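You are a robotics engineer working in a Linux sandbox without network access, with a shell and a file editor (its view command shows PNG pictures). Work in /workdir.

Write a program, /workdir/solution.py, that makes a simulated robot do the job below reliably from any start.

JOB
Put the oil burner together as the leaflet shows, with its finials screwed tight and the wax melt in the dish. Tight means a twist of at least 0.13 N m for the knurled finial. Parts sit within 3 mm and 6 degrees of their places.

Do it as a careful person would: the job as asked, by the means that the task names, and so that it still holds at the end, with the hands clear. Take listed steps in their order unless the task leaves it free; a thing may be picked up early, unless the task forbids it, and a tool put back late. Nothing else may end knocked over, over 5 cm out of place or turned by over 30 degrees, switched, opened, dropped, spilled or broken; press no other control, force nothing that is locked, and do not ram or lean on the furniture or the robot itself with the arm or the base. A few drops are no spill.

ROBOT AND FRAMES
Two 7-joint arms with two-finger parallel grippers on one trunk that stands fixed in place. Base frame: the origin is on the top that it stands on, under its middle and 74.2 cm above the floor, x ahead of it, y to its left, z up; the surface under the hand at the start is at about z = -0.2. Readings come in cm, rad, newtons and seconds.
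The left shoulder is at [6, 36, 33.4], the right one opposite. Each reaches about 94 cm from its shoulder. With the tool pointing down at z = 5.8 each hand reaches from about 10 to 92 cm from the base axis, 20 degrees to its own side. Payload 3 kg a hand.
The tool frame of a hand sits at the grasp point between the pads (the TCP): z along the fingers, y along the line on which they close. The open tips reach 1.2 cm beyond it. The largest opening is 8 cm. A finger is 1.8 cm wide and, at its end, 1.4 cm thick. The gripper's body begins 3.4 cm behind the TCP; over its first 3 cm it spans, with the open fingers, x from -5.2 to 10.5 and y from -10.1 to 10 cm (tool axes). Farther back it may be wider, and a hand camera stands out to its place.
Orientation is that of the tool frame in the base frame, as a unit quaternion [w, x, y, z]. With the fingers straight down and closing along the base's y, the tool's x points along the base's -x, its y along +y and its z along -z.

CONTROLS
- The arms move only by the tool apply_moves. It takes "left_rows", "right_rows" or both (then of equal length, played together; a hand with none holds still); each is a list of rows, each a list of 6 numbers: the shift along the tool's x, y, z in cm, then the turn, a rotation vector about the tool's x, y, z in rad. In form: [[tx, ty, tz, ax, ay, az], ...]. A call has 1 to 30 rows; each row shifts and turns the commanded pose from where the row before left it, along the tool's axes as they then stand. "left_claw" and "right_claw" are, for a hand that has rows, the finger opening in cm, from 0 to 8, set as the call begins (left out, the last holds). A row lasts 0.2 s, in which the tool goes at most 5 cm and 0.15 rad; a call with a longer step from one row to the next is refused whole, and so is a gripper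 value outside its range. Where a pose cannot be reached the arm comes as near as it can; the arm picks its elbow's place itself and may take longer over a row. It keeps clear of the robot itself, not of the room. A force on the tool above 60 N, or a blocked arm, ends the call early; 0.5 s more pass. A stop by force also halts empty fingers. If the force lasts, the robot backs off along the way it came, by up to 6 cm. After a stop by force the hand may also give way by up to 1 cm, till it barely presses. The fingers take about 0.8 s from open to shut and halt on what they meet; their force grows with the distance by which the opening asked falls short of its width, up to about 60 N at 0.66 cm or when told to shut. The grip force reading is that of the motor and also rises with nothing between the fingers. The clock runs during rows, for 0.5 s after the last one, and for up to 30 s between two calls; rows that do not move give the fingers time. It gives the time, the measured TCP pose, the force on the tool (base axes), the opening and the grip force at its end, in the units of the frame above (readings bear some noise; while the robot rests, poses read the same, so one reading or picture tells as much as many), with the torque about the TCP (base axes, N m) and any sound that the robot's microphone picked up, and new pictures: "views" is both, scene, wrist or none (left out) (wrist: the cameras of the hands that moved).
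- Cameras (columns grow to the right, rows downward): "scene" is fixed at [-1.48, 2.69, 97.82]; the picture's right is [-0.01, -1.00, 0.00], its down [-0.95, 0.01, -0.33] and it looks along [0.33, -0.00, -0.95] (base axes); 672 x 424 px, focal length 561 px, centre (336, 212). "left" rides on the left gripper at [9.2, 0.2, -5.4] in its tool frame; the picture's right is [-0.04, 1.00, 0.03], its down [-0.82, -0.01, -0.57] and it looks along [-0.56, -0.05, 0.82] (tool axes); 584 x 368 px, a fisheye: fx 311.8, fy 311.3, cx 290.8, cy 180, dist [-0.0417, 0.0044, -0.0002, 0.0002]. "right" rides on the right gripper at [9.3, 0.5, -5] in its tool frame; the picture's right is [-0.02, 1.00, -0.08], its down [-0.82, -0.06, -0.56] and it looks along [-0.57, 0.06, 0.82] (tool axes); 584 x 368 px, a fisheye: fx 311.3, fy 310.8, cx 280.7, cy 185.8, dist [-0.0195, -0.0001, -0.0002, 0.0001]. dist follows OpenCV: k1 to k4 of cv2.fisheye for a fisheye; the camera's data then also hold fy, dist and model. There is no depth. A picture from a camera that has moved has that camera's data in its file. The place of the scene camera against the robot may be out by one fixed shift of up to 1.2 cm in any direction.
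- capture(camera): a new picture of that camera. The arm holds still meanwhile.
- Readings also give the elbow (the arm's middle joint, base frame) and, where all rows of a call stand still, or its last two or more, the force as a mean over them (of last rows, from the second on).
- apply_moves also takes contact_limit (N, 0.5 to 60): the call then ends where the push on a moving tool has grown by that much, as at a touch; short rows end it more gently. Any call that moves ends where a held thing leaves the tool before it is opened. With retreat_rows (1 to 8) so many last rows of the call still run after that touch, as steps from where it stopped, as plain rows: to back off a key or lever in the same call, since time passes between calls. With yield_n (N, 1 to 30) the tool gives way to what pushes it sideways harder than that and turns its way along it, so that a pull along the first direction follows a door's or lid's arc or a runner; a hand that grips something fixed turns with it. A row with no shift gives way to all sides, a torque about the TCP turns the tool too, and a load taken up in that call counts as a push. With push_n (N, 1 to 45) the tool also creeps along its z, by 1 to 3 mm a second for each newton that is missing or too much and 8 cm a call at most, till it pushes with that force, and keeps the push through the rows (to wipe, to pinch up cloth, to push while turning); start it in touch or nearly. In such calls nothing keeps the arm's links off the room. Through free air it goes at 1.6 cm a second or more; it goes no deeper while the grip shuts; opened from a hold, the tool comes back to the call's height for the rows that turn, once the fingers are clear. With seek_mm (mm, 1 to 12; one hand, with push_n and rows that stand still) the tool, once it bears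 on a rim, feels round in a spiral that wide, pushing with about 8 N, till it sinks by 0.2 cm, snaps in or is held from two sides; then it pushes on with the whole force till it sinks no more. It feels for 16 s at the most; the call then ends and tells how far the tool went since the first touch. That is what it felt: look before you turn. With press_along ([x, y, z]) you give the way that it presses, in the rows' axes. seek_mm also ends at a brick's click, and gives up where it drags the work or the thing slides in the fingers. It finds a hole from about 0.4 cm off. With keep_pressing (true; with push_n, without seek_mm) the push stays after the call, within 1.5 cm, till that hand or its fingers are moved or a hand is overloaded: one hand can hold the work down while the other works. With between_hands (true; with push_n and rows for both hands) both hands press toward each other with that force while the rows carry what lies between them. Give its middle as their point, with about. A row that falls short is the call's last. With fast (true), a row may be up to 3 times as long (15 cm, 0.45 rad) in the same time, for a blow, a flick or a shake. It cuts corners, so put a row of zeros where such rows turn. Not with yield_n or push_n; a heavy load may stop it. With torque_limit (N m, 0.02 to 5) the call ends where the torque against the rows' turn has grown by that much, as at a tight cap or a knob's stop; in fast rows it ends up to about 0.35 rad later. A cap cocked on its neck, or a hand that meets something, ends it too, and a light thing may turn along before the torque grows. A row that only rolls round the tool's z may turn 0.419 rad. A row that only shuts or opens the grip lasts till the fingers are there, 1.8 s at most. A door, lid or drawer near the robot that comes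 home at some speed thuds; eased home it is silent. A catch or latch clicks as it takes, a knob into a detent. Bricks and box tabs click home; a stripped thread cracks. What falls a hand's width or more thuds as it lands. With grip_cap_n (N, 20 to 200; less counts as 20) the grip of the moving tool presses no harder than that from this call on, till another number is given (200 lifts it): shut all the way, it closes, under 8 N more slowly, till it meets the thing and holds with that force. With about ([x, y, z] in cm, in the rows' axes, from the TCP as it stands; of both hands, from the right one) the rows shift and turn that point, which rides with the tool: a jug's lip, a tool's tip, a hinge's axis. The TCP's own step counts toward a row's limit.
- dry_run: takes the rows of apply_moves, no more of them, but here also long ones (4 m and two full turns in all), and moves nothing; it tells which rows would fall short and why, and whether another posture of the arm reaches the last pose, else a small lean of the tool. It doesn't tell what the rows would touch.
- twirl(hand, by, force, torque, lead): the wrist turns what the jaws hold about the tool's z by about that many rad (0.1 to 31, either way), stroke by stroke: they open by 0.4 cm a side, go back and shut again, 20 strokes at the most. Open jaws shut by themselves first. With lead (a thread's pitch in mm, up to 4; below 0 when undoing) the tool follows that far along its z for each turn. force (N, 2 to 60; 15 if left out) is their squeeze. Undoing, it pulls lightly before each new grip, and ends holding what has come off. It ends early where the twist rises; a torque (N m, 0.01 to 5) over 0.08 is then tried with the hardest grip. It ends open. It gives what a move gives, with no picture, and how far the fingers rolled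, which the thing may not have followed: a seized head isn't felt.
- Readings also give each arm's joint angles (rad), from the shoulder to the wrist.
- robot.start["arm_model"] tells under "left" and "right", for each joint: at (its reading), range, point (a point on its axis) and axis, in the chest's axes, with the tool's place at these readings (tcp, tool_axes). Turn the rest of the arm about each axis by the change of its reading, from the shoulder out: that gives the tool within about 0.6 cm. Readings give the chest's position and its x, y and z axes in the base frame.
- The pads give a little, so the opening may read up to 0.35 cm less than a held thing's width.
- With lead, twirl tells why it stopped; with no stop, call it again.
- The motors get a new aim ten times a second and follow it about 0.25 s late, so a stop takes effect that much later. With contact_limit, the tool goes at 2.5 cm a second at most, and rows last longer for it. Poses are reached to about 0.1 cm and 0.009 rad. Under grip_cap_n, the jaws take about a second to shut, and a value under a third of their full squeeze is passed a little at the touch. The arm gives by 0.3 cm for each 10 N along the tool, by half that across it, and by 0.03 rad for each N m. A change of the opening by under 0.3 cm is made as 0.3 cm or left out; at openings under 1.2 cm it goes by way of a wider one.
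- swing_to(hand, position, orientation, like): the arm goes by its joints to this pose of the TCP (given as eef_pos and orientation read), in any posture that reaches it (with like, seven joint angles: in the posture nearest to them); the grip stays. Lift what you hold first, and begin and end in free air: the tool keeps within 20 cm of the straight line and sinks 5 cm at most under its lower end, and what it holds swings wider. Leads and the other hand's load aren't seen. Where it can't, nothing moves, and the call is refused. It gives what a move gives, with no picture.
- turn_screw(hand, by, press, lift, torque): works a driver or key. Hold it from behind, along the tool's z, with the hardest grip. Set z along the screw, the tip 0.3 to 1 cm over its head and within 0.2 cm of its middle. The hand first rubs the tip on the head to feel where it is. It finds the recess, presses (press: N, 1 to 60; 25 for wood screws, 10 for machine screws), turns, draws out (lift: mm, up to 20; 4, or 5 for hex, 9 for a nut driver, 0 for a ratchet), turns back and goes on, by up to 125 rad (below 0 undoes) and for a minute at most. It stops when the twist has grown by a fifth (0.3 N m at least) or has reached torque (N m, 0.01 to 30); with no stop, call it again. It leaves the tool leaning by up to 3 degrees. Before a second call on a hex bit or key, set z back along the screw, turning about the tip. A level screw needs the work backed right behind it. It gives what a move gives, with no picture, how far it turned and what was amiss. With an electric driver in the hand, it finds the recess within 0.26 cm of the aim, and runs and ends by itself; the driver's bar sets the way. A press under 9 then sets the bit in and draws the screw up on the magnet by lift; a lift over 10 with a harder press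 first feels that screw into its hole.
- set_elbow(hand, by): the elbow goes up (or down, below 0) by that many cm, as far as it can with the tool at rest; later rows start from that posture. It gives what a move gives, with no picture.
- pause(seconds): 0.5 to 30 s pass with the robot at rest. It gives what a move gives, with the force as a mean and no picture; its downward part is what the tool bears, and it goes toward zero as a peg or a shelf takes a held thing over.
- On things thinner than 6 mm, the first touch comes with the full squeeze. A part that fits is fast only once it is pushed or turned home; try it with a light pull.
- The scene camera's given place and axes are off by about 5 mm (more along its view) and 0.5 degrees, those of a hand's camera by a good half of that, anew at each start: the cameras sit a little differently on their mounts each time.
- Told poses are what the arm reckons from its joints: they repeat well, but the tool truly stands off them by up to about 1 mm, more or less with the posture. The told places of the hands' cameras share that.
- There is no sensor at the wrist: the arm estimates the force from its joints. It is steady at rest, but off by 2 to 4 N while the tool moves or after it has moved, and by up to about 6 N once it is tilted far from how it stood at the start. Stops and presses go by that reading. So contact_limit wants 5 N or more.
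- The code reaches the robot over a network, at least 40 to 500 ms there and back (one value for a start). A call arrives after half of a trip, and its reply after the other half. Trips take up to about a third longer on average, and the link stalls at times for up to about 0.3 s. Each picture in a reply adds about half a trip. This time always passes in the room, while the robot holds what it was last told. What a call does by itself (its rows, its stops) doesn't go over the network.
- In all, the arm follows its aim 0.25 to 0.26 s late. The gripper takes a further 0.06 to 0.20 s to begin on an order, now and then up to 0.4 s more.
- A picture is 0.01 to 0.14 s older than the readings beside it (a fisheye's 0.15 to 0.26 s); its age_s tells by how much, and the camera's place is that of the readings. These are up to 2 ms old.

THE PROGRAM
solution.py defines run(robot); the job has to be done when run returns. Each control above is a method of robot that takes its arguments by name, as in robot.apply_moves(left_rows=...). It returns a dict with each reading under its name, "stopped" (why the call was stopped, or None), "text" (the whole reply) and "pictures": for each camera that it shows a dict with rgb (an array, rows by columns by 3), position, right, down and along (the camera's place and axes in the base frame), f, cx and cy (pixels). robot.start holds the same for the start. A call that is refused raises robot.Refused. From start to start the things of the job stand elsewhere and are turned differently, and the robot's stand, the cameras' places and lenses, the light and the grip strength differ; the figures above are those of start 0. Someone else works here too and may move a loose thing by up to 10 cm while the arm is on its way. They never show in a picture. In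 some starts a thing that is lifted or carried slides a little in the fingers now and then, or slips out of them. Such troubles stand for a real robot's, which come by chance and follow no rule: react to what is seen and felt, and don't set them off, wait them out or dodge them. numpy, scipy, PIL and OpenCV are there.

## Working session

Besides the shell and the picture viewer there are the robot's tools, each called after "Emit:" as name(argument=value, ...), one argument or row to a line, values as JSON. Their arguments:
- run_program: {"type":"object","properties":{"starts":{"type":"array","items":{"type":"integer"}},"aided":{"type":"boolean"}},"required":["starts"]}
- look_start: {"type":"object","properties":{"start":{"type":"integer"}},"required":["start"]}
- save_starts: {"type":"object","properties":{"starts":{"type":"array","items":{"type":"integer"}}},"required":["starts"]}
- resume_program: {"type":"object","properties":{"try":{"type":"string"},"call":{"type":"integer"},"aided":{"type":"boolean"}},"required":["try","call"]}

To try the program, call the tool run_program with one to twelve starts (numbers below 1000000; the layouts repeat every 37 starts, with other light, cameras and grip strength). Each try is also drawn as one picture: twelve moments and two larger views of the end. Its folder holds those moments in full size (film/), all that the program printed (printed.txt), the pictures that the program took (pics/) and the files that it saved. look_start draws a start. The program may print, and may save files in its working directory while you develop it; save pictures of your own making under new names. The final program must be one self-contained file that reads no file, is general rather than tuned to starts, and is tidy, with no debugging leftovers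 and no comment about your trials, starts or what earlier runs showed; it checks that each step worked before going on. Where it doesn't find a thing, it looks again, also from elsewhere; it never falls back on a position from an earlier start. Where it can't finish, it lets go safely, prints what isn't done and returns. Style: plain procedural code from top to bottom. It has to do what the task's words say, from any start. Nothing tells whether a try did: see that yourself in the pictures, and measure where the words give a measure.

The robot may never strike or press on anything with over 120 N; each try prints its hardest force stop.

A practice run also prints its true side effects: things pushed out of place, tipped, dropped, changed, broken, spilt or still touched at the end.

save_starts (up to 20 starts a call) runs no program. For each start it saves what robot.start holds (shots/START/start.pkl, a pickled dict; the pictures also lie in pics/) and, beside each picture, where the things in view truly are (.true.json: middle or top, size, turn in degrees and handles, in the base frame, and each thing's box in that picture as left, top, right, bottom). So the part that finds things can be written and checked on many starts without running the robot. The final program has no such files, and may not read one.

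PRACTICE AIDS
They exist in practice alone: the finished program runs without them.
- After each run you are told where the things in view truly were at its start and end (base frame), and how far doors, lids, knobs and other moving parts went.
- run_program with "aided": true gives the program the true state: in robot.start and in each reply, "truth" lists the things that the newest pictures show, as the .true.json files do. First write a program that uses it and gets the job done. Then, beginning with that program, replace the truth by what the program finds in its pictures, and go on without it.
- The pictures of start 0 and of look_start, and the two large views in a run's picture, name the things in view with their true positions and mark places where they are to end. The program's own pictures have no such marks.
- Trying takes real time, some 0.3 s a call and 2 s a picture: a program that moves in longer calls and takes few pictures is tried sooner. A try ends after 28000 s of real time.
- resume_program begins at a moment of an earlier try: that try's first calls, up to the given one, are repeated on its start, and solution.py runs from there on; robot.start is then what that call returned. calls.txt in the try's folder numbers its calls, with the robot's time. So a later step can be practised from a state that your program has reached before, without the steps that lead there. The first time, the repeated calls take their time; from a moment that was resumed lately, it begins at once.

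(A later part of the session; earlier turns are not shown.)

```bash
cd /workdir && cat src/f_room.py src/g_arm.py src/i_plan.py dev/hooks.py
```

```text
# ---------------------------------------------------------------- what is in the way

def find_leaflet(job, views):
    """The leaflet's face as a pose: the leaning plane behind the board on which the views agree."""
    greys = [np.log(view.tone.mean(2) + 1) for view in views]
    prints = [np.clip((cv2.GaussianBlur(grey, (0, 0), 2.5) - cv2.GaussianBlur(grey, (0, 0), 8)) / 0.05, -1, 1)
              * view.clear for view, grey in zip(views, greys)]
    face = grid(0, np.arange(-32, 32.1, 0.8), np.arange(1, 18, 0.8))[0]
    width = int(2 * LEAFLET_HALF / 0.8)
    planes = []
    for swivel, behind in grid(np.radians(np.arange(-9, 9.1, 1.5)), np.arange(0.1, 12, 0.3)).reshape(-1, 2):
        R = job.base.R @ spin(Z, swivel) @ spin(Y, LEAFLET_LEAN)
        foot = on_floor(job, to_world(job.base, (BOARD_AHEAD + BOARD_HALF[0] + behind) * X))
        seen = np.array([sample(image, pixels(view, foot + face @ R.T)) for view, image in zip(views, prints)])
        agreement = (seen.sum(0) ** 2 - 1.3 * (seen ** 2).sum(0)).sum(1)
        score = ndimage.gaussian_filter1d(np.convolve(agreement, np.ones(width), "same"), 3)
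        planes.append(Record(p=foot + face[score.argmax(), 0, 1] * R[:, 1], R=R, scale=1.0, score=score.max()))
    leaflet = max(planes, key=lambda plane: plane.score)
    # The edges of the dark plan in its lowest row tell how far to the side it stands.
    shifts = np.outer(np.arange(-4, 4, 0.2), Y)
    bands = grid(0, LEAFLET_PLAN + np.array([-4, -3, 3, 4]), np.arange(2, 7, 0.5))
    light = mean_over_views(views, greys, to_world(leaflet, shifts[:, None, None] + bands))[0].mean(2)
    return changed(leaflet, p=to_world(leaflet, shifts[np.argmax(light @ [1, -1, -1, 1])]))


def open_ground(job, view):
    """The pixels that show bare table or board: smooth, of their colours, and joined to the board's surround."""
    tint = cv2.GaussianBlur(view.tint, (0, 0), 1.5) - job.white
    greenness = np.clip(tint @ job.green / (job.green @ job.green), 0, 1)
    grey = cv2.GaussianBlur(view.tone.mean(2), (0, 0), 1)
    smooth = np.hypot(*np.gradient(grey)) < 0.13
    plain = ndimage.binary_erosion(smooth & (flat(tint - greenness[..., None] * job.green) < 0.17), iterations=2)
    labels, _ = ndimage.label(plain)
    seeds = on_floor(job, to_world(job.base, grid(np.arange(-16, 18), np.arange(-36, 37), 0).reshape(-1, 3)))
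    spots = np.round(pixels(view, seeds))
    columns, rows = spots[sample(view.clear, spots) > 0.5].astype(int).T
    ground = (np.bincount(labels[rows, columns], minlength=labels.max() + 1) > 8)[labels] & plain
    return ndimage.binary_dilation(ground, iterations=4).astype(np.float32)


def find_clutter(job, views):
    """The cells over the table in which no view sees through to bare ground, and which of them are filled."""
    ground = on_floor(job, grid(np.arange(9, 70, 1.5), np.arange(-66, 62, 1.5), 0))
    cells = ground + np.arange(0, 30, 1.5)[:, None] * Z
    share, seen = mean_over_views(views, [open_ground(job, view) for view in views], cells)
    filled = np.logical_and.accumulate((share < 0.15) & (seen > 0.5), axis=2)
    filled = ndimage.binary_opening(filled, np.ones((2, 2, 2)))
    off_board = np.abs(to_local(job.base, ground)[..., :2] - [BOARD_AHEAD, 0]) > BOARD_HALF + 3
    filled &= off_board.any(-1) & ((ground[..., 0] > 18) | (np.abs(ground[..., 1]) > 47))
    local = to_local(job.leaflet, ground)
    return cells, filled & ((np.abs(local[..., 1]) > LEAFLET_HALF + 3) | (local[..., 0] < -8))


def balls(centres, radius):
    centres = np.reshape(centres, (-1, 3))
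    return np.c_[centres, np.full(len(centres), radius)]


def clutter_balls(cells, filled, parts):
    """A generous skin round whatever stands on the table besides the parts and what they hide."""
    by_parts = np.min([flat(cells - middle_of(part)) - part.radius for part in parts], axis=0, initial=np.inf)
    labels, count = ndimage.label(filled & (by_parts > 2))
    stands_alone = np.bincount(labels[(by_parts > 7) | (cells[..., 2] > 7)], minlength=count + 1) > 0
    filled = stands_alone[labels] & (labels > 0)
    filled = filled | (filled[..., :1] & (cells[..., 2] < 10))
    filled = ndimage.binary_dilation(filled) & (cells[..., 2] < 29)
    return balls(cells[filled & ~ndimage.binary_erosion(filled, border_value=1)], 1.2)


def leaflet_balls(leaflet):
    length = LEAFLET_HEIGHT / np.cos(LEAFLET_LEAN)
    face = grid(1.75, np.linspace(-1, 1, 28) * (LEAFLET_HALF - 1.6), np.linspace(0, length - 1, 20))
    edges = to_world(leaflet, grid(0.2, [-LEAFLET_HALF, LEAFLET_HALF], np.linspace(0, length, 50)))
    under_edges = np.linspace(edges * [1, 1, 0], edges, 12)[..., ::4, :]
    return np.vstack([balls(to_world(leaflet, face), 2), balls(edges, 0.45), balls(under_edges, 0.4)])


def robot_balls(job):
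    """The camera post, the parked left arm and the feet of both arms, as wide as the controller takes them."""
    _, _, joints, axes = forward(job.arms["left"], job.now["left_joint angles"])
    found = [balls([(0, 0, 0), (0, 0, 3.5)], 5.5), balls(grid(np.arange(-11.5, 7, 1.5), [-1.7, 0, 1.7], 10), 1.4),
             balls(grid(0, 0, np.arange(12, 70, 2)), 2.5),
             balls(joints[0, 1] + np.outer([-7, 0, 7], axes[0, 1]), 6),
             balls([np.linspace(joints[0, a], joints[0, a + 2], 8) for a in (1, 3)], 7)]
    for hand, girth in (("left", 10.8), ("right", 9.3)):
        foot = job.arms[hand].point[0] * [1, 1, 0]
        found += [balls(foot + grid(0, 0, np.arange(9, 30, 3)), 8.2), balls(foot + grid(0, 0, [0, 3, 6]), girth)]
    return np.vstack(found)


def board_balls(base):
    """The base's rods, and what is fixed to the board: the cleats, the ring's rails and the columns' pegs."""
    rods = ROD_CIRCLE * around(3)[:, None] + np.linspace(0, ROD_HEIGHT - 0.1, 18)[:, None] * Z
    across, along = [-6.55, 6.55], np.outer([-1, 1], np.linspace(4.1, 6.55, 5)).ravel()
    rows = [(across, along), (along, across), (np.linspace(4.7, 9.8, 12), [16.2, 22.2]), (-3.8, [13.0, 18.6, 24.2])]
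    holders = np.vstack([grid(x, y, RAIL_HEIGHT - 0.35 - PLATE_THICK).reshape(-1, 3) for x, y in rows])
    return np.vstack([balls(to_world(base, rods), ROD_RADIUS), balls(to_world(base, holders), 0.4)])


def part_balls(part):
    spokes = around(int(6 + 6 * part.radius))
    heights = np.linspace(part.low, part.high, int(2.5 + part.high - part.low))
    points = [part.radius * spokes + height * Z for height in heights] + [[part.height * Z]]
    if part.name == "ring":
        points += [ROD_CIRCLE * lug + LUG_RADIUS * around(8) + part.high * Z for lug in around(3)]
    return balls(to_world(part, np.vstack(points)), 0.0)


def obstacles(job, near, reach, but=None):
    """All that is known to be in the way near this point, as rows of centre and radius."""
    parts = [part_balls(part) for part in job.loose + job.fitted if part is not but]
    found = np.vstack([job.room, board_balls(job.base)] + parts)
    return found[flat(found[:, :3] - near) - found[:, 3] < reach]


def hand_boxes(gap):
    """Lowest and highest corners, in the tool frame, of boxes round the hand; the two pads come first."""
    boxes = []
    for x, inner, outer, back, front in ((0.9, 0, 1.45, -0.55, PAD_TIP), (1, 0.9, 2.1, -1.5, -0.3),
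                                         (1.05, 1.05, 2.65, -3.4, -1.5)):
        boxes += [[(-x, gap / 2 + inner, back), (x, gap / 2 + outer, front)],
                  [(-x, -gap / 2 - outer, back), (x, -gap / 2 - inner, front)]]
    return np.array(boxes + HAND_BODY)


def clearance(job, near, p, R, gap, held=None):
    """The least distance of the hand, and of what it holds, from these balls and from the floor."""
    boxes = hand_boxes(gap)
    if held is not None:
        load = part_balls(changed(held, low=0.0))[:, :3]
        boxes = np.concatenate([boxes, [[load.min(0), load.max(0)]]])
    middles, halves = boxes.mean(1), (boxes[:, 1] - boxes[:, 0]) / 2
    near = near[np.linalg.norm(near[:, :3] - p + 7 * R[:, 2], axis=1) - near[:, 3] < 17]
    beyond = np.abs(((near[:, :3] - p) @ R)[:, None] - middles) - halves
    distance = np.linalg.norm(np.maximum(beyond, 0), axis=2) + np.minimum(beyond.max(2), 0) - near[:, 3:]
    corners = p + (middles[:, None] + halves[:, None] * BOX_POINTS) @ R.T
    above = (corners[..., 2] - floor_height(job, corners, 0.3)).min(1)
    fingers = above[:6].min() if above[:6].min() < 0 else np.inf
    return min(distance.min(initial=np.inf), above[6:].min(), fingers)


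def arm_clearance(job, near, joints):
    """The least distance of the right wrist and forearm from these balls."""
    p, R, points, _ = forward(job.arms["right"], joints)
    centres = np.vstack([p - WRIST_BEHIND * R[..., 2], *np.linspace(points[:, 5], points[:, 3], 6)[:3]])
    near = near[(near[:, 2] > 8) & (flat(near[:, :3] - points[0, 0]) > 1)]
    distance = np.linalg.norm(centres[:, None] - near[:, :3], axis=2) - near[:, 3]
    return min(distance.min(initial=np.inf), centres[:, 2].min() - 1) - 6.5


# ---------------------------------------------------------------- the arm's joints

def load_arm(start, hand):
    model, chest = start["arm_model"][hand], np.array(start["chest position"])
    return Record(at=np.array(model["at"]), range=np.array(model["range"]), axis=unit(np.array(model["axis"])),
                  point=np.array(model["point"]) + chest, tcp=np.array(model["tcp"]) + chest,
                  R=turn(turn_of(np.transpose(model["tool_axes"]))))


def forward(arm, joints):
    """For rows of joint angles: the tool's places and axes, and the joints' places and axes."""
    joints = np.atleast_2d(joints)
    R, shift = np.tile(np.eye(3), (len(joints), 1, 1)), np.zeros(3)
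    points, axes = [], []
    for point, axis, angles in zip(arm.point, arm.axis, (joints - arm.at).T):
        points.append(R @ point + shift)
        axes.append(R @ axis)
        R = R @ spin(axis, angles)
        shift = points[-1] - R @ point
    return R @ arm.tcp + shift, R @ arm.R, np.stack(points, 1), np.stack(axes, 1)


def angle_about(axis, u, v):
    return np.arctan2(np.cross(u, v) @ axis, (u * v).sum(-1) - (u @ axis) * (v @ axis))


def two_turns(first, second, u, v, branch):
    """The angles about two crossing axes that take u to v, and where such angles exist."""
    cosine, normal = first @ second, np.cross(first, second)
    a = (v @ first - cosine * (u @ second)) / (1 - cosine ** 2)
    b = (u @ second - cosine * (v @ first)) / (1 - cosine ** 2)
    rest = ((u * u).sum(-1) - a * a - b * b - 2 * a * b * cosine) / (normal @ normal)
    between = np.outer(a, first) + np.outer(b, second) + np.outer(branch * np.sqrt(np.abs(rest)), normal)
    return angle_about(first, between, v), angle_about(second, u, between), rest >= 0


def strain(joints):
    """How awkward a posture is: the elbow swung aside or folded tight, the wrist twisted or bent back."""
    _, q2, q3, q4, q5, q6, _ = np.transpose(joints)
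    return (12 * (np.sin(q2) * np.sin(q3)) ** 2 + 0.2 * q3 ** 2 + 8 * np.maximum(q4 - 2.95, 0)
            + 0.3 * q5 ** 2 + 3 * np.maximum(0.2 - q6, 0))


def posture(arm, p, R):
    """Joint angles for this tool pose with the elbow up, the wrist in front and room in every joint, or None."""
    axis, (shoulder, elbow, wrist) = arm.axis, arm.point[[0, 3, 5]]
    d7, branch1, branch5 = grid(np.linspace(*arm.range[6], 120) - arm.at[6], [1, -1], [1, -1]).reshape(-1, 3).T
    R7 = R @ arm.R.T
    R6 = R7 @ spin(axis[6], -d7)
    reach = p + R7 @ (arm.point[6] - arm.tcp) + R6 @ (wrist - arm.point[6]) - shoulder
    upper, lower = np.linalg.norm(shoulder - elbow), np.linalg.norm(wrist - elbow)
    cosine = (upper ** 2 + lower ** 2 - (reach ** 2).sum(1)) / (2 * upper * lower)
    d4 = angle_about(axis[3], wrist - elbow, shoulder - elbow) % (2 * np.pi) - np.arccos(np.clip(cosine, -1, 1))
    R4 = spin(axis[3], d4)
    d5, d6, wrist_ok = two_turns(axis[4], axis[5], -np.einsum("nji,nj->ni", R6, reach),
                                 (shoulder - elbow) @ R4 + elbow - wrist, branch5)
    R3 = R6 @ (R4 @ spin(axis[4], d5) @ spin(axis[5], d6)).transpose(0, 2, 1)
    d1, d2, shoulder_ok = two_turns(axis[0], axis[1], axis[2][None], R3 @ axis[2], branch1)
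    d3 = angle_about(axis[2], axis[3], (spin(axis[0], d1) @ spin(axis[1], d2)).transpose(0, 2, 1) @ R3 @ axis[3])
    middle = arm.range.mean(1)
    joints = (np.stack([d1, d2, d3, d4, d5, d6, d7], 1) + arm.at - middle + np.pi) % (2 * np.pi) - np.pi + middle
    room = np.minimum(joints - arm.range[:, 0], arm.range[:, 1] - joints) - [0.2, 0.1, 1.1, 0.025, 1.4, 0.1, 0.25]
    joints = joints[(np.abs(cosine) < 1) & wrist_ok & shoulder_ok & (room > 0).all(1)
                    & (reach[:, 0] > 3) & (strain(joints) < 4)]
    return joints[strain(joints).argmin()] if len(joints) else None


# ---------------------------------------------------------------- choosing poses

def failures(job, p, R):
    """How often a pose like this one has led to a setback in the present step."""
    return sum(np.linalg.norm(p - place) < 2.5 and np.linalg.norm(R - axes) < 0.7 for place, axes in job.failed)


def cheapest(job, choices, near, gap, wanted=1.5, least=0.15):
    """Of choices with a cost and poses, the best that the arm reaches with room round the hand, or None."""
    arm, best = job.arms["right"], None
    for choice in sorted(choices, key=lambda choice: choice.cost):
        if best is not None and choice.cost >= best.cost:
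            break
        room = wanted
        for p, R in choice.poses:
            room = min(room, clearance(job, near, p, R, gap)) if room >= least else room
        if room < least or (best is not None and choice.cost + 3 * (wanted - room) ** 2 >= best.cost):
            continue
        postures = [posture(arm, *choice.poses[end]) for end in {0, len(choice.poses) - 1}]
        if any(joints is None for joints in postures) or np.ptp(postures, axis=0)[6] > 2:
            continue
        room = min(room, arm_clearance(job, near, postures))
        cost = (choice.cost + 3 * (wanted - room) ** 2 + strain(postures).max() + 4 * failures(job, *choice.poses[0])
                + 0.1 * np.abs(postures[0] - job.now["right_joint angles"]).max())
        if room >= least and (best is None or cost < best.cost):
            best = changed(choice, cost=cost, room=room)
            job.chosen = best.poses[0]
    return best


def plan_look(job, target, sight, distance=17.0):
    """A free pose from which the camera sees the target about along this line of sight."""
    ray = unit(np.array([-0.53, 0, 0.85]))
    choices = []
    for yaw, pitch, back in grid(range(0, 360, 15), range(-20, 60, 10), (0, 4, 9, 16)).reshape(-1, 3):
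        R = down(yaw, pitch)
        p = target - R @ (job.eye + (distance + back) * ray)
        choices.append(Record(poses=[(p, R)], cost=4 * np.linalg.norm(R @ ray - sight) + abs(pitch) / 60 + back / 8))
    best = cheapest(job, choices, obstacles(job, target, 45), job.now["right_finger_gap"], 2.5, 1.8)
    if best is None:
        raise Setback("there is no room to look")
    return best.poses[0]


def line_of_sight(yaw, slant):
    return heading(np.radians(yaw)) * np.sin(np.radians(slant)) - Z * np.cos(np.radians(slant))


def opening_for(part):
    return min(2 * part.radius * part.scale + (1.2 if part.radius < 1 else 1.6), 8)


def tip_lift(job, part, p, R):
    """How far a tool at this part has to rise for its fingertips to clear the floor."""
    spans = np.outer([-1, 1], [part.radius, opening_for(part) / 2 + 1.45]).ravel()
    tips = p + grid([-0.9, 0.9], spans, PAD_TIP) @ R.T
    return max((floor_height(job, tips, 0.3) + 0.15 - tips[..., 2]).max(), 0)


def grasp_pose(job, part, yaw, pitch):
    """The tool pose that has the pads on the part, with their tips clear of the floor, or None."""
    R = part.R @ down(yaw, pitch)
    touch = part.hold * Z
    if part.name == "ring":
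        touch = touch + 0.2 * heading(np.radians(yaw)) * np.cos(3 * np.radians(yaw))
    toward_corner = np.clip(-0.57 * R[2, 0], -0.4, 0.4) * (tilt(part.R) < 45)
    p = to_world(part, touch) - R @ [toward_corner, 0, 0.7]
    lift = tip_lift(job, part, p, R)
    return (p + lift * Z, R) if lift < (0.7 if part.name == "ring" else 0.3 if tilt(part.R) < 45 else 0.45) else None


def in_hand(part, p, R):
    """The part's pose in the frame of a tool at this pose."""
    return changed(part, p=(part.p - p) @ R, R=R.T @ part.R)


def in_world(held, p, R):
    return changed(held, p=p + R @ held.p, R=R @ held.R)


def grasp_choices(job, part, step):
    """The grasps of the part, this many degrees apart; from a direct one it can go straight to its seat."""
    yaws, pitches = range(0, 360, step), range(-180, 180, step)
    if part.name == "ring":
        yaws, pitches = range(0, 360, 60), [0]
    choices = []
    for yaw, pitch in grid(yaws, pitches).reshape(-1, 2):
        grasp = grasp_pose(job, part, yaw, pitch) if abs(abs(pitch) - tilt(part.R)) < 61 else None
        if grasp is None or tilt(-grasp[1]) > 61:
            continue
        p, R = grasp
        direct = pitch in PITCHES[part.name] and tilt(part.R) < 5
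        # The share of the hand's pitch range that it takes to stand the part upright.
        needed = max(pitch / 45, -pitch / 30)
        cost = 3 * (not direct) + (tilt(-R) / 35) ** 2 + min(max(needed ** 2, needed ** 3), 8 + needed)
        poses = [(p - back * R[:, 2], R) for back in (0, 2, 4, HOVER)]
        choices.append(Record(poses=poses, cost=cost, direct=direct, part=part))
    return choices


def plan_grasp(job, part, like=None, step=10):
    """The best grasp of the part, with tool axes like these if given, or None."""
    choices = grasp_choices(job, part, step)
    if part.name == "finial" and tilt(part.R) > 15:
        # A finial is about as long as it is wide, so it can be moved into the open as if it stood upright.
        upright = changed(part, p=middle_of(part) - part.height / 2 * Z, R=np.eye(3))
        choices += [changed(choice, cost=choice.cost + 16, direct=False)
                    for choice in grasp_choices(job, upright, step)]
    for choice in [] if like is None else choices:
        choice.cost += 3 * np.linalg.norm(turn_of(like.T @ choice.poses[0][1]))
    best = cheapest(job, choices, obstacles(job, part.p, 40, but=part), opening_for(part))
    return plan_grasp(job, part, like, 5) if best is None and step > 5 else best


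def plan_release(job, seats, leans=(0,), like=None):
    """The best tool pose that has the held part on one of these seats, leaning by one of these degrees."""
    held = job.held
    if held.name == "ring":
        # The ring pivots between the pads and levels itself as it lands.
        held = turned_about_middle(held, np.cross(Z, held.R[:, 2]))
    else:
        side = unit(Y - held.R[1, 2] * held.R[:, 2])
        held = changed(held, R=np.c_[np.cross(side, held.R[:, 2]), side, held.R[:, 2]])
    choices = []
    for yaw, lean in np.radians(grid(range(0, 360, 120 if held.name == "ring" else 10), leans).reshape(-1, 2)):
        R = job.base.R @ spin(Z, yaw) @ spin(Y, lean) @ held.R.T
        foot = held.scale * (held.radius * abs(np.sin(lean)) + held.high * max(-np.cos(lean), 0))
        cost = 50 * lean ** 2 + (0 if like is None else 5 * np.linalg.norm(turn_of(like.T @ R)))
        for seat in seats if tilt(-R) < 65 else []:
            p = seat.p + foot * Z - R @ held.p
            lift = tip_lift(job, held, p, R)
            poses = [(p + (lift + up) * Z, R) for up in (0, 4)]
            choices.append(Record(poses=poses, cost=seat.cost + cost + 10 * lift, seat=seat))
    near = obstacles(job, seats[0].p, 60)
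    near = near[(near[:, 2] > seats[0].p[2] + held.hold - 0.6) | (flat(near[:, :3] - job.base.p) > 7)]
    best = cheapest(job, choices, near, 2 * held.radius * held.scale + 0.6, least=0.05)
    if best is None:
        raise Setback(f"there is no room to put the {held.name} down")
    return best


def free_spots(job, part):
    """Places on the board where this part can stand with room round it, the best first."""
    half = BOARD_HALF - part.radius - 2
    local = grid(BOARD_AHEAD + np.linspace(-half[0], half[0], 7), np.linspace(-half[1], half[1], 19), -PLATE_THICK)
    points = to_world(job.base, local[np.abs(local[..., :2]).max(-1) > PLATE_HALF + 3 + part.radius])
    near = obstacles(job, job.base.p, 45)
    near = near[near[:, 2] - near[:, 3] < 10]
    room = (flat(points[:, None] - near[:, :3]) - near[:, 3]).min(1) - part.radius
    reach = flat(points - job.arms["right"].point[0])
    cost = 100 * (room < 2) + np.maximum(5 - room, 0) + 2 * np.maximum(36 - reach, 0) + np.abs(reach - 44) / 10
    return [Record(p=points[i], R=job.base.R, cost=cost[i]) for i in np.argsort(cost)[:6]]


# ---- DEV HOOKS
import pickle, time, traceback
np.set_printoptions(precision=2, suppress=True, linewidth=200)
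_LOG, _TXT, _J = [], [], [None]
_NAMES = {'cup': 'candle cup', 'tea light': 'tea light', 'shield': 'wind shield', 'ring': 'dish ring', 'column': 'wooden column', 'dish': 'ceramic dish', 'melt': 'wax melt', 'finial': 'finial'}
def _say(*a):
    _TXT.append(f"{_J[0].now['clock']:.0f} " + ' '.join(f'{x:.2f}' if isinstance(x, (float, np.floating)) else str(x) for x in a))
def _err(part):
    T = [t for t in _J[0].now.get('truth') or [] if _NAMES[part.name] in t['name']]
    m = middle_of(part); s = f"{part.name}{m} t{tilt(part.R):.0f} c{getattr(part,'colour',0):.2f} e{getattr(part,'edges',0):.2f}"
    if not T: return s
    t = min(T, key=lambda t: np.linalg.norm(m - t['centre'])); return s + f" err{m - t['centre']} T{t['tilt']}"
def _wrap(name, after):
    f = globals()[name]
    def g(job, *a, **k):
        _J[0] = job; before = dict(vars(job))
        try: r = f(job, *a, **k)
        except Setback as e:
            if not getattr(e, 'said', 0): _say('SETBACK', name, e); e.said = 1
            raise
        after(job, r, before, *a, **k); return r
    globals()[name] = g
def _plain(x): return {k: v for k, v in vars(x).items() if k not in ('outline', 'rest', 'seen')} if x is not None else None
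def _look(job, v, b):
    c = dict(job.now['pictures']['right']); c['rgb'] = cv2.imencode('.png', c['rgb'])[1]
    c.update(p=v.p, R=v.R, gap=v.gap, truth=job.now.get('truth'), mount=job.mount, base=_plain(job.base), held=_plain(job.held), clock=job.now['clock'],
             room=job.room, holders=getattr(job,'holders',None), white=getattr(job, 'white', None), green=getattr(job, 'green', None), q=job.now['right_joint angles'], ql=job.now['left_joint angles'],
             tag=[f.name for f in traceback.extract_stack() if f.name not in ('g', '_look')][-1], loose=[_plain(p) for p in job.loose], fitted=[_plain(p) for p in job.fitted])
    _LOG.append(c)
def _world(job, h):
    p, R = pose(job); return changed(h, p=p + R @ h.p, R=R @ h.R)
def _play(job, r, b, rows, hand='right', **k):
    t = job.now['text']
    if r or 'out of reach' in t or 'heard' in t or 'seek_mm' in k:
        _say('  stop', pose(job)[0], job.now['right_wrist_force'], list(k), [l[:110] for l in t.split('\n') if not l.startswith(('left_', 'right_', 'chest', 'clock', 'right joints', 'left joints', 'stops so', 'stopped in'))])
_wrap('look', _look); _wrap('play', _play)
_wrap('take_stock', lambda job, r, b, v: _say('stock #%d' % len(_LOG), job.base.p, job.base.scale, job.mount, *['\n     ' + _err(p) for p in job.loose]))
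_wrap('sight', lambda job, r, b, v, p: _say('  sight #%d' % (len(_LOG) - 1), r and _err(r)))
_wrap('close_in', lambda job, r, b, p: _say('GRASP', _err(p), 'direct', r.direct, 'room', r.room, 'tilt', tilt(-r.poses[0][1]), 'cost', r.cost))
_wrap('pick_up', lambda job, r, b, p, g: _say('  held', job.now['right_finger_gap'], _err(_world(job, job.held))))
_wrap('check_grip', lambda job, r, b: _say('  grip #%d' % (len(_LOG) - 1), job.held.p - b['held'].p, np.degrees(turn_of(job.held.R @ b['held'].R.T)), _err(_world(job, job.held))))
_wrap('follow_base', lambda job, r, b, v: _say('  base', job.base is not b['base'], job.base.p - b['base'].p, edge_share([past(x, job.fitted) for x in v], job.base)))
_wrap('lower', lambda job, r, b, *a: _say('  lower', r))
_wrap('see_seat', lambda job, r, b, s, *a: _say('SEAT #%d' % (len(_LOG) - 1), r and (r.seated, getattr(r,'seen',r).p - seat_of(job, s).p, _err(getattr(r,'seen',r)))))
_wrap('set_aside', lambda job, r, b: _say('ASIDE', _err(job.loose[-1])))
_wrap('screw_down', lambda job, r, b, s: _say('SCREWED'))
_wrap('falls_short', lambda job, r, b, rows: r and _say('  SHORT', job.robot.dry_run(right_rows=np.array(rows[:30]).tolist())['text'][20:170]))
_wrap('travel', lambda job, r, b, p, R: None)
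_wrap('back_out', lambda job, r, b: None)
_wrap('try_step', lambda job, r, b, s: None)
_TR = []
class _Proxy:
    def __init__(self, r): self._r = r
    def __getattr__(self, n):
        f = getattr(self._r, n)
        if n in ('start', 'Refused'): return f
        def g(**k):
            r = f(**k); rows = np.array(k.get('right_rows') or [[0] * 6])
            who = [x.name for x in traceback.extract_stack() if x.name not in ('g', 'play', 'slide')][-2:]
            if 'right_eef_pos' in r:
                _TR.append(f"{len(_TR) + 1} {r['clock']:.1f} {'/'.join(who)} {n if n != 'apply_moves' else ''} {len(rows)}{rows.sum(0)} { {a: b for a, b in k.items() if 'rows' not in a} } p{np.array(r['right_eef_pos'])} q{np.array(r['right_joint angles'])} F{np.array(r['right_wrist_force'])} M{np.array(r['right_moment'])} g{r['right_finger_gap']} "
                    + str([l[:160] for l in r['text'].split('\n') if not l.startswith(('left_', 'right_', 'chest', 'clock', 'right joints', 'left joints', 'stops so', 'stopped in'))]) + (' STOP ' + str(r['stopped'])[:70] if r['stopped'] else ''))
            return r
        return g
_print, _SAID = print, set()
def print(t):
    if str(t) not in _SAID: _print(t)
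    _SAID.add(str(t))
_run = run
def run(robot):
    try: _run(_Proxy(robot))
    except Exception: _say(traceback.format_exc()); _print('EXC', traceback.format_exc()[-150:])
    finally:
        open('trace.txt', 'w').write('\n'.join(_TR) + '\n'); open('log.txt', 'w').write('\n'.join(_TXT) + '\n')
        _print('fitted', len(_J[0].fitted), 'clock', _J[0].now['clock'], 'cpu', round(time.process_time()))
        pickle.dump(_LOG, open('log.pkl', 'wb'))
```

Emit:
run_program(
  starts=[1,16,18,20,15,2,17,30],
  aided=true,
)

```text
start 1: the program ran to its end; ended at 842 s after 530 calls; force stops 0; side effects: none; picture: runs/020_start1/film.png
truly, at the start (base frame, cm): candle cup middle [8.1, -15.8, -0.1], turned 144.0 degrees; pink tea light middle [23.3, -29.6, 0.7], turned 18.0 degrees; glass wind shield middle [31.9, -28.2, 2.5], turned -143.0 degrees; brass dish ring middle [34.9, 10.4, 1.0], turned 89.0 degrees; wooden column middle [23.2, 4.5, 3.4], turned -124.0 degrees; wooden column middle [23.8, 11.0, 3.4], turned -33.0 degrees; wooden column middle [23.4, 16.3, 3.4], turned -1.0 degrees; ceramic dish middle [17.7, -46.5, 0.0], turned 93.0 degrees; lavender wax melt middle [40.1, -14.5, 0.8], turned 94.0 degrees; knurled finial middle [41.6, -31.2, 0.9], turned -36.0 degrees; knurled finial middle [36.1, -16.8, 0.9], turned -153.0 degrees; knurled finial middle [32.7, -43.2, 0.1], turned 41.0 degrees; sealed water bottle middle [51.9, -51.3, 9.8], turned -22.0 degrees; spray bottle trigger middle [77.4, 39.6, 32.6], turned to -0.0 degrees (shut 0.0, open 20.0); oil burner leaflet middle [57.7, -7.8, 12.3], turned -93.0 degrees; spray bottle middle [80.4, 37.5, 23.6], turned -34.0 degrees
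truly, at the end (base frame, cm): candle cup middle [27.3, -8.1, 2.3], turned 99.0 degrees; pink tea light middle [27.2, -8.1, 3.2], turned 41.0 degrees; glass wind shield middle [27.2, -8.0, 4.0], turned -161.0 degrees; brass dish ring middle [34.9, 10.4, 1.0], turned 89.0 degrees; wooden column middle [31.6, -7.9, 4.9], turned 158.0 degrees; wooden column middle [24.9, -4.3, 4.9], turned -120.0 degrees; wooden column middle [25.1, -12.0, 4.9], turned 119.0 degrees; ceramic dish middle [17.7, -46.5, 0.0], turned 93.0 degrees; lavender wax melt middle [40.1, -14.5, 0.8], turned 94.0 degrees; knurled finial middle [41.6, -31.2, 0.9], turned -36.0 degrees; knurled finial middle [36.1, -16.8, 0.9], turned -153.0 degrees; marble burner base middle [27.2, -8.0, 4.8], turned -88.0 degrees; green work board middle [30.6, -7.9, 0.1], turned -88.0 degrees; oil burner leaflet middle [57.7, -7.8, 12.3], turned -93.0 degrees; blue t-shirt middle [40.7, 39.3, 1.8], its own corners (two of the hem, then the upper outer ends) [[34.4, 40.9, -0.8], [37.5, 32.3, -0.8], [40.6, 29.7, -0.8], [36.1, 47.4, -0.8]], the middle of its top edge [50.8, 37.5, -0.8], 20% lying open
truly, parts that move: spray bottle trigger turns from 0 (shut) to 20 (open) degrees: -0 at the start, -0 to -0 on the way, -0 at the end; clothes peg jaw turns from 0 (shut) to 21 (open) degrees: -0 at the start, -0 to -0 on the way, -0 at the end
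ring: there is no grasp of the ring
Stopped: the ring could not be fitted. Not done: ring, finial, finial, finial, dish, melt
fitted 6 clock 842.1 cpu 71

start 16: the program ran to its end; ended at 1619 s after 862 calls; force stops 0; side effects: none; picture: runs/020_start16/film.png
truly, at the start (base frame, cm): pink tea light middle [26.5, -22.2, 1.6], turned 63.0 degrees; glass wind shield middle [42.2, -21.5, 3.4], turned 44.0 degrees; brass dish ring middle [36.9, 10.1, 1.9], turned 82.0 degrees; wooden column middle [24.2, 4.8, 4.4], turned 72.0 degrees; wooden column middle [25.6, 8.1, 4.4], turned 160.0 degrees; wooden column middle [25.3, 14.2, 4.4], turned 156.0 degrees; ceramic dish middle [49.1, -36.7, 0.9], turned 104.0 degrees; lavender wax melt middle [29.8, -46.1, 0.8], turned -179.0 degrees; knurled finial middle [45.9, -10.1, 0.8], turned 70.0 degrees; knurled finial middle [38.4, -41.4, 0.8], turned 139.0 degrees; knurled finial middle [36.8, -2.4, 1.8], turned -47.0 degrees; oil burner leaflet middle [58.5, -9.6, 13.2], turned -95.0 degrees; spray bottle middle [80.6, 27.5, 24.4], turned -69.0 degrees; clothes peg middle [88.7, -29.4, 11.4], turned 119.0 degrees; clothes peg jaw middle [89.6, -29.0, 11.4], turned to -0.0 degrees (shut 0.0, open 21.0); clothes peg jaw middle [86.2, -38.2, 11.4], turned to -0.0 degrees (shut 0.0, open 21.0)
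truly, at the end (base frame, cm): pink tea light middle [27.0, -8.3, 4.2], turned 64.0 degrees; glass wind shield middle [27.1, -8.3, 4.9], turned -90.0 degrees; brass dish ring middle [26.7, -7.5, 9.7], turned 26.0 degrees; wooden column middle [31.6, -8.7, 5.9], turned 27.0 degrees; wooden column middle [25.1, -4.4, 5.9], turned 114.0 degrees; wooden column middle [24.6, -12.1, 5.9], turned 151.0 degrees; ceramic dish middle [27.1, -8.4, 10.2], turned 176.0 degrees; lavender wax melt middle [27.1, -8.3, 11.1], turned -102.0 degrees; knurled finial middle [24.6, -12.2, 10.9], turned -2.0 degrees; knurled finial middle [25.1, -4.3, 10.9], turned 148.0 degrees; knurled finial middle [31.6, -8.7, 10.9], turned -106.0 degrees; marble burner base middle [27.1, -8.4, 5.8], turned -94.0 degrees; green work board middle [30.5, -8.6, 1.0], turned -94.0 degrees; oil burner leaflet middle [58.5, -9.6, 13.2], turned -95.0 degrees
truly, parts that move: clothes peg jaw turns from 0 (shut) to 21 (open) degrees: -0 at the start, -0 to -0 on the way, -0 at the end; clothes peg jaw turns from 0 (shut) to 21 (open) degrees: -0 at the start, -0 to -0 on the way, -0 at the end; clothes peg jaw turns from 0 (shut) to 21 (open) degrees: -0 at the start, -0 to -0 on the way, -0 at the end; clothes peg jaw turns from 0 (shut) to 21 (open) degrees: -0 at the start, -0 to -0 on the way, -0 at the end
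tea light: the arm does not reach the tea light this way
finial: the finial slipped out of the fingers
finial: the hand met something on its way
fitted 12 clock 1619.0 cpu 84

start 18: the program ran to its end; ended at 1311 s after 721 calls; force stops 0; side effects: none; picture: runs/020_start18/film.png
truly, at the start (base frame, cm): candle cup middle [31.6, -21.1, 1.5], turned -94.0 degrees; pink tea light middle [14.5, 13.3, 0.6], turned -163.0 degrees; glass wind shield middle [39.8, -11.2, 3.3], turned -41.0 degrees; brass dish ring middle [36.3, 23.8, 1.8], turned 89.0 degrees; wooden column middle [24.4, 17.1, 4.2], turned -65.0 degrees; wooden column middle [25.7, 21.4, 4.2], turned -135.0 degrees; wooden column middle [23.5, 29.3, 4.2], turned -52.0 degrees; ceramic dish middle [20.7, -21.7, 1.6], turned 67.0 degrees; lavender wax melt middle [43.6, -16.6, 1.5], turned -22.0 degrees; knurled finial middle [27.7, -34.4, 0.8], turned 50.0 degrees; knurled finial middle [46.4, -2.3, 0.7], turned -94.0 degrees; knurled finial middle [18.4, -34.3, 0.8], turned -30.0 degrees; oil burner leaflet middle [58.2, 5.6, 13.1], turned -85.0 degrees; spray bottle middle [80.6, 49.5, 24.3], turned -30.0 degrees; wrapped toilet roll middle [51.5, -37.6, 4.8], turned -162.0 degrees; blue t-shirt middle [41.8, 51.8, 2.6], its own corners (two of the hem, then the upper outer ends) [[35.4, 53.4, 0.0], [38.6, 44.8, 0.0], [41.7, 42.2, -0.1], [37.1, 59.9, -0.1]], the middle of its top edge [51.8, 50.1, 0.0], 20% lying open
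truly, at the end (base frame, cm): glass wind shield middle [28.5, 4.4, 4.8], turned -68.0 degrees; brass dish ring middle [28.1, 3.6, 9.5], turned 152.0 degrees; wooden column middle [33.0, 4.6, 5.7], turned -153.0 degrees; wooden column middle [26.2, 8.2, 5.7], turned -101.0 degrees; wooden column middle [26.5, 0.4, 5.7], turned -15.0 degrees; ceramic dish middle [28.6, 4.3, 10.0], turned -168.0 degrees; lavender wax melt middle [28.6, 4.2, 10.9], turned 30.0 degrees; knurled finial middle [33.1, 4.5, 10.7], turned -15.0 degrees; knurled finial middle [26.5, 0.5, 10.7], turned 97.0 degrees; knurled finial middle [26.2, 8.2, 10.7], turned 153.0 degrees; marble burner base middle [28.6, 4.4, 5.6], turned -88.0 degrees; green work board middle [31.9, 4.5, 0.9], turned -88.0 degrees; oil burner leaflet middle [58.2, 5.6, 13.1], turned -85.0 degrees; blue t-shirt middle [41.8, 51.8, 2.6], its own corners (two of the hem, then the upper outer ends) [[35.4, 53.4, 0.0], [38.6, 44.8, 0.0], [41.7, 42.2, -0.1], [37.1, 59.9, -0.1]], the middle of its top edge [51.8, 50.1, 0.0], 20% lying open
truly, parts that move: clothes peg jaw turns from 0 (shut) to 21 (open) degrees: -0 at the start, -0 to -0 on the way, -0 at the end
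finial: the finial is not on its rod
fitted 12 clock 1311.4 cpu 63

start 20: the program ran to its end; ended at 1224 s after 670 calls; force stops 0; side effects: none; picture: runs/020_start20/film.png
truly, at the start (base frame, cm): candle cup middle [32.5, -0.8, 0.9], turned 105.0 degrees; pink tea light middle [15.5, -1.9, 0.0], turned 169.0 degrees; glass wind shield middle [54.2, -11.4, 1.8], turned 14.0 degrees; brass dish ring middle [36.4, 28.9, 1.2], turned -92.0 degrees; wooden column middle [24.6, 23.1, 3.5], turned -11.0 degrees; wooden column middle [21.9, 26.4, 3.5], turned -47.0 degrees; wooden column middle [24.1, 31.4, 3.5], turned -85.0 degrees; ceramic dish middle [46.7, -25.2, 0.2], turned -168.0 degrees; lavender wax melt middle [40.7, 12.6, 0.9], turned 45.0 degrees; knurled finial middle [22.7, -24.9, 0.2], turned -58.0 degrees; knurled finial middle [39.0, -3.9, 1.1], turned 139.0 degrees; knurled finial middle [30.3, -25.9, 0.2], turned 55.0 degrees; blue t-shirt middle [40.4, 57.3, 2.0], its own corners (two of the hem, then the upper outer ends) [[34.0, 58.6, -0.6], [37.6, 50.1, -0.6], [40.8, 47.7, -0.7], [35.3, 65.2, -0.7]], the middle of its top edge [50.5, 56.1, -0.6], 20% lying open; oil burner leaflet middle [60.0, 15.9, 12.5], turned -88.0 degrees; laundry detergent middle [64.8, -36.3, 13.5], turned 150.0 degrees; clothes peg middle [89.5, -5.9, 10.7], turned 150.0 degrees
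truly, at the end (base frame, cm): candle cup middle [29.6, 9.3, 2.4], turned 180.0 degrees; pink tea light middle [29.5, 9.3, 3.4], turned 144.0 degrees; glass wind shield middle [29.6, 9.2, 4.1], turned 89.0 degrees; brass dish ring middle [30.6, 9.3, 8.7], turned -86.0 degrees; wooden column middle [34.0, 9.7, 5.0], turned -118.0 degrees; wooden column middle [27.7, 5.3, 5.0], turned -13.0 degrees; wooden column middle [27.2, 12.8, 5.0], turned -148.0 degrees; ceramic dish middle [29.7, 9.2, 9.2], turned -100.0 degrees; lavender wax melt middle [29.7, 9.3, 10.1], turned 60.0 degrees; knurled finial middle [27.8, 5.3, 9.9], turned 107.0 degrees; knurled finial middle [34.0, 9.6, 9.9], turned -54.0 degrees; knurled finial middle [27.1, 12.9, 9.9], turned -149.0 degrees; marble burner base middle [29.7, 9.2, 4.9], turned -85.0 degrees; green work board middle [32.9, 9.6, 0.3], turned -85.0 degrees; oil burner leaflet middle [60.0, 15.9, 12.5], turned -88.0 degrees; blue t-shirt middle [40.4, 57.3, 2.0], its own corners (two of the hem, then the upper outer ends) [[34.0, 58.6, -0.6], [37.6, 50.1, -0.6], [40.8, 47.7, -0.7], [35.3, 65.2, -0.7]], the middle of its top edge [50.5, 56.1, -0.6], 20% lying open
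truly, parts that move: clothes peg jaw turns from 0 (shut) to 21 (open) degrees: -0 at the start, -0 to -0 on the way, -0 at the end
finial: the finial does not come tight
dish: the fingers missed the dish
fitted 12 clock 1223.7 cpu 49

start 15: the program ran to its end; ended at 1009 s after 587 calls; force stops 0; side effects: none; picture: runs/020_start15/film.png
truly, at the start (base frame, cm): candle cup middle [26.7, -27.8, 1.3], turned 96.0 degrees; pink tea light middle [14.1, -19.8, 0.4], turned 178.0 degrees; glass wind shield middle [40.1, -48.2, 2.2], turned -38.0 degrees; brass dish ring middle [39.2, 10.5, 1.6], turned 97.0 degrees; wooden column middle [26.3, 4.6, 4.0], turned 54.0 degrees; wooden column middle [26.3, 11.6, 4.0], turned -78.0 degrees; wooden column middle [27.9, 14.4, 4.0], turned -16.0 degrees; ceramic dish middle [16.7, -46.4, 0.5], turned 78.0 degrees; lavender wax melt middle [35.1, -26.5, 1.3], turned 97.0 degrees; knurled finial middle [42.7, -23.8, 1.5], turned -110.0 degrees; knurled finial middle [44.1, -18.9, 1.5], turned 132.0 degrees; knurled finial middle [40.2, -36.1, 1.5], turned 77.0 degrees; oil burner leaflet middle [59.6, -12.3, 12.8], turned -90.0 degrees; wrapped toilet roll middle [60.6, -49.8, 4.5], turned 132.0 degrees; clothes peg middle [83.0, -41.1, 11.1], turned 136.0 degrees; clothes peg jaw middle [83.8, -40.4, 11.1], turned to -0.0 degrees (shut 0.0, open 21.0)
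truly, at the end (base frame, cm): brass dish ring middle [29.2, -7.7, 9.4], turned 27.0 degrees; wooden column middle [27.2, -12.5, 5.6], turned -40.0 degrees; wooden column middle [27.6, -4.6, 5.6], turned -111.0 degrees; ceramic dish middle [29.7, -8.7, 10.0], turned 119.0 degrees; lavender wax melt middle [29.8, -8.7, 10.9], turned 62.0 degrees; knurled finial middle [34.2, -8.9, 10.7], turned 23.0 degrees; knurled finial middle [27.2, -12.5, 10.7], turned -83.0 degrees; knurled finial middle [27.6, -4.6, 10.7], turned -151.0 degrees; marble burner base middle [29.7, -8.7, 5.5], turned -93.0 degrees; green work board middle [33.1, -8.8, 0.6], turned -93.0 degrees; spray bottle trigger middle [28.2, 44.2, 22.0], turned to -0.0 degrees (shut 0.0, open 20.0); oil burner leaflet middle [59.6, -12.3, 12.8], turned -90.0 degrees; spray bottle middle [24.6, 43.9, 13.0], turned -175.0 degrees
truly, parts that move: clothes peg jaw turns from 0 (shut) to 21 (open) degrees: -0 at the start, -0 to -0 on the way, -0 at the end; spray bottle trigger turns from 0 (shut) to 20 (open) degrees: -0 at the start, -0 to -0 on the way, -0 at the end
dish: the dish slipped out of the fingers
fitted 12 clock 1009.2 cpu 51

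start 2: the program ran to its end; ended at 1166 s after 692 calls; force stops 0; side effects: none; picture: runs/020_start2/film.png
truly, at the start (base frame, cm): candle cup middle [14.2, 7.4, 0.3], turned -7.0 degrees; pink tea light middle [17.6, -21.8, 0.9], turned 152.0 degrees; glass wind shield middle [41.1, 7.3, 3.0], turned 22.0 degrees; brass dish ring middle [36.3, 19.7, 1.5], turned 88.0 degrees; wooden column middle [24.2, 14.9, 4.0], turned -121.0 degrees; wooden column middle [25.0, 19.0, 4.0], turned -88.0 degrees; wooden column middle [26.1, 25.0, 4.0], turned -34.0 degrees; ceramic dish middle [31.8, -13.4, 1.3], turned 70.0 degrees; lavender wax melt middle [40.7, -27.1, 1.2], turned -131.0 degrees; knurled finial middle [38.2, -36.1, 0.5], turned -88.0 degrees; knurled finial middle [31.0, -37.2, 0.5], turned -59.0 degrees; knurled finial middle [21.1, -28.3, 1.4], turned 133.0 degrees; blue t-shirt middle [43.0, 47.0, 2.2], its own corners (two of the hem, then the upper outer ends) [[36.7, 48.8, -0.4], [39.5, 40.1, -0.4], [42.5, 37.4, -0.5], [38.6, 55.3, -0.5]], the middle of its top edge [53.0, 44.9, -0.4], 20% lying open; oil burner leaflet middle [58.4, 3.8, 12.7], turned -87.0 degrees; clothes peg middle [85.7, -24.7, 10.9], turned 111.0 degrees; clothes peg jaw middle [86.6, -24.5, 10.9], turned to -0.0 degrees (shut 0.0, open 21.0)
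truly, at the end (base frame, cm): glass wind shield middle [27.5, 0.6, 4.6], turned 111.0 degrees; brass dish ring middle [27.1, 1.5, 9.5], turned 29.0 degrees; wooden column middle [25.3, 4.7, 5.6], turned -118.0 degrees; wooden column middle [25.2, -3.4, 5.6], turned -36.0 degrees; ceramic dish middle [27.6, 0.6, 10.1], turned 160.0 degrees; lavender wax melt middle [27.5, 0.7, 11.0], turned -121.0 degrees; knurled finial middle [32.2, 0.6, 10.8], turned 131.0 degrees; knurled finial middle [25.2, -3.3, 10.8], turned -97.0 degrees; knurled finial middle [25.3, 4.7, 10.8], turned -74.0 degrees; marble burner base middle [27.5, 0.7, 5.5], turned -91.0 degrees; green work board middle [31.0, 0.7, 0.5], turned -91.0 degrees; oil burner leaflet middle [58.4, 3.8, 12.7], turned -87.0 degrees; blue t-shirt middle [43.0, 47.0, 2.2], its own corners (two of the hem, then the upper outer ends) [[36.7, 48.8, -0.4], [39.5, 40.1, -0.4], [42.5, 37.4, -0.5], [38.6, 55.3, -0.5]], the middle of its top edge [53.0, 44.9, -0.4], 20% lying open
truly, parts that move: clothes peg jaw turns from 0 (shut) to 21 (open) degrees: -0 at the start, -0 to -0 on the way, -0 at the end; clothes peg jaw turns from 0 (shut) to 21 (open) degrees: -0 at the start, -0 to -0 on the way, -0 at the end; clothes peg jaw turns from 0 (shut) to 21 (open) degrees: -0 at the start, -0 to -0 on the way, -0 at the end; spray bottle trigger turns from 0 (shut) to 20 (open) degrees: -0 at the start, -0 to -0 on the way, -0 at the end
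finial: the finial is no longer where it was
fitted 12 clock 1166.5 cpu 65

start 17: the program ran to its end; ended at 1153 s after 627 calls; force stops 0; side effects: none; picture: runs/020_start17/film.png
truly, at the start (base frame, cm): candle cup middle [12.0, 8.6, 0.7], turned 92.0 degrees; pink tea light middle [19.7, -7.8, 1.3], turned 78.0 degrees; glass wind shield middle [47.9, -22.8, 2.4], turned -28.0 degrees; brass dish ring middle [35.9, 34.2, 1.8], turned -109.0 degrees; wooden column middle [24.2, 27.3, 4.2], turned 74.0 degrees; wooden column middle [23.3, 33.7, 4.2], turned -142.0 degrees; wooden column middle [22.1, 36.8, 4.2], turned 141.0 degrees; ceramic dish middle [32.5, -10.9, 1.7], turned -123.0 degrees; lavender wax melt middle [37.0, -22.5, 0.7], turned -2.0 degrees; knurled finial middle [18.4, -22.0, 0.9], turned 74.0 degrees; knurled finial middle [33.2, 2.7, 1.7], turned 35.0 degrees; knurled finial middle [38.4, 7.6, 1.7], turned 88.0 degrees; deodorant can middle [23.6, 58.9, 8.2], turned 65.0 degrees; blue t-shirt middle [41.4, 62.4, 2.7], its own corners (two of the hem, then the upper outer ends) [[35.0, 63.9, 0.1], [38.2, 55.3, 0.1], [41.3, 52.7, 0.0], [36.6, 70.4, 0.0]], the middle of its top edge [51.4, 60.7, 0.1], 20% lying open; oil burner leaflet middle [56.0, 19.1, 13.2], turned -91.0 degrees; cleanser dispenser middle [62.0, -17.3, 8.8], turned 36.0 degrees
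truly, at the end (base frame, cm): brass dish ring middle [29.3, 14.9, 9.4], turned -88.0 degrees; wooden column middle [32.8, 15.1, 5.7], turned 87.0 degrees; wooden column middle [26.1, 18.6, 5.7], turned 180.0 degrees; wooden column middle [26.4, 11.0, 5.7], turned 50.0 degrees; ceramic dish middle [28.3, 14.9, 9.9], turned -79.0 degrees; lavender wax melt middle [28.5, 14.8, 10.7], turned 51.0 degrees; knurled finial middle [26.3, 11.0, 10.6], turned 63.0 degrees; knurled finial middle [32.7, 15.0, 10.6], turned 29.0 degrees; knurled finial middle [26.1, 18.6, 10.6], turned 40.0 degrees; marble burner base middle [28.4, 14.9, 5.6], turned -88.0 degrees; green work board middle [31.7, 15.0, 1.0], turned -88.0 degrees; oil burner leaflet middle [56.0, 19.1, 13.2], turned -91.0 degrees; blue t-shirt middle [41.4, 62.4, 2.7], its own corners (two of the hem, then the upper outer ends) [[35.0, 63.9, 0.1], [38.2, 55.3, 0.1], [41.3, 52.7, 0.0], [36.6, 70.4, 0.0]], the middle of its top edge [51.4, 60.7, 0.1], 20% lying open; deodorant can middle [23.6, 58.9, 8.2], turned 65.0 degrees
truly, parts that move: clothes peg jaw turns from 0 (shut) to 21 (open) degrees: -0 at the start, -0 to -0 on the way, -0 at the end
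finial: the finial slipped out of the fingers
fitted 12 clock 1153.4 cpu 50

start 30: the program ran to its end; ended at 1215 s after 616 calls; force stops 0; side effects: none; picture: runs/020_start30/film.png
truly, at the start (base frame, cm): candle cup middle [15.5, -2.1, 0.0], turned -2.0 degrees; pink tea light middle [15.2, 3.7, 0.0], turned 16.0 degrees; glass wind shield middle [16.9, -25.2, 2.2], turned 116.0 degrees; brass dish ring middle [36.0, 19.3, 1.2], turned -94.0 degrees; wooden column middle [23.8, 14.5, 3.6], turned -113.0 degrees; wooden column middle [25.0, 17.5, 3.6], turned 51.0 degrees; wooden column middle [22.3, 24.8, 3.6], turned 108.0 degrees; ceramic dish middle [39.4, -16.3, 1.0], turned 5.0 degrees; lavender wax melt middle [43.4, -1.8, 0.9], turned 64.0 degrees; knurled finial middle [37.0, -25.0, 1.1], turned 37.0 degrees; knurled finial middle [25.1, -33.2, 0.2], turned 44.0 degrees; knurled finial middle [50.1, -25.2, 0.2], turned 135.0 degrees; oil burner leaflet middle [56.7, 2.3, 12.5], turned -90.0 degrees; spray bottle middle [81.0, 42.4, 23.7], turned -40.0 degrees; wash powder box middle [52.7, -43.1, 7.7], turned -6.0 degrees; blue t-shirt middle [42.2, 47.7, 2.0], its own corners (two of the hem, then the upper outer ends) [[35.9, 49.4, -0.6], [38.8, 40.7, -0.6], [41.9, 38.1, -0.7], [37.7, 55.9, -0.7]], the middle of its top edge [52.2, 45.7, -0.6], 20% lying open
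truly, at the end (base frame, cm): candle cup middle [28.0, 0.6, 2.4], turned -54.0 degrees; pink tea light middle [28.0, 0.6, 3.4], turned -14.0 degrees; glass wind shield middle [27.9, 0.6, 4.1], turned 76.0 degrees; brass dish ring middle [28.9, 0.6, 8.8], turned -90.0 degrees; wooden column middle [32.3, 0.7, 5.1], turned -124.0 degrees; wooden column middle [25.7, -3.2, 5.1], turned 42.0 degrees; wooden column middle [25.7, 4.5, 5.1], turned 60.0 degrees; ceramic dish middle [39.4, -16.3, 1.0], turned 5.0 degrees; lavender wax melt middle [43.4, -1.8, 0.9], turned 64.0 degrees; knurled finial middle [32.4, 0.6, 10.0], turned -128.0 degrees; knurled finial middle [17.9, -35.2, 0.2], turned 47.0 degrees; knurled finial middle [25.7, 4.5, 10.0], turned 30.0 degrees; wash powder box middle [52.7, -43.1, 7.7], turned -6.0 degrees; wrapped toilet roll middle [29.0, -52.0, 4.2], turned 111.0 degrees; marble burner base middle [27.9, 0.6, 5.0], turned -90.0 degrees; green work board middle [31.2, 0.7, 0.3], turned -89.0 degrees
cup: the cup slipped out of the fingers
shield: the shield is no longer where it was
column: the column is no longer where it was
finial: the fingers missed the finial
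finial: the arm does not reach the finial this way
Stopped: the finial could not be fitted. Not done: finial, dish, melt
fitted 9 clock 1214.6 cpu 88
```

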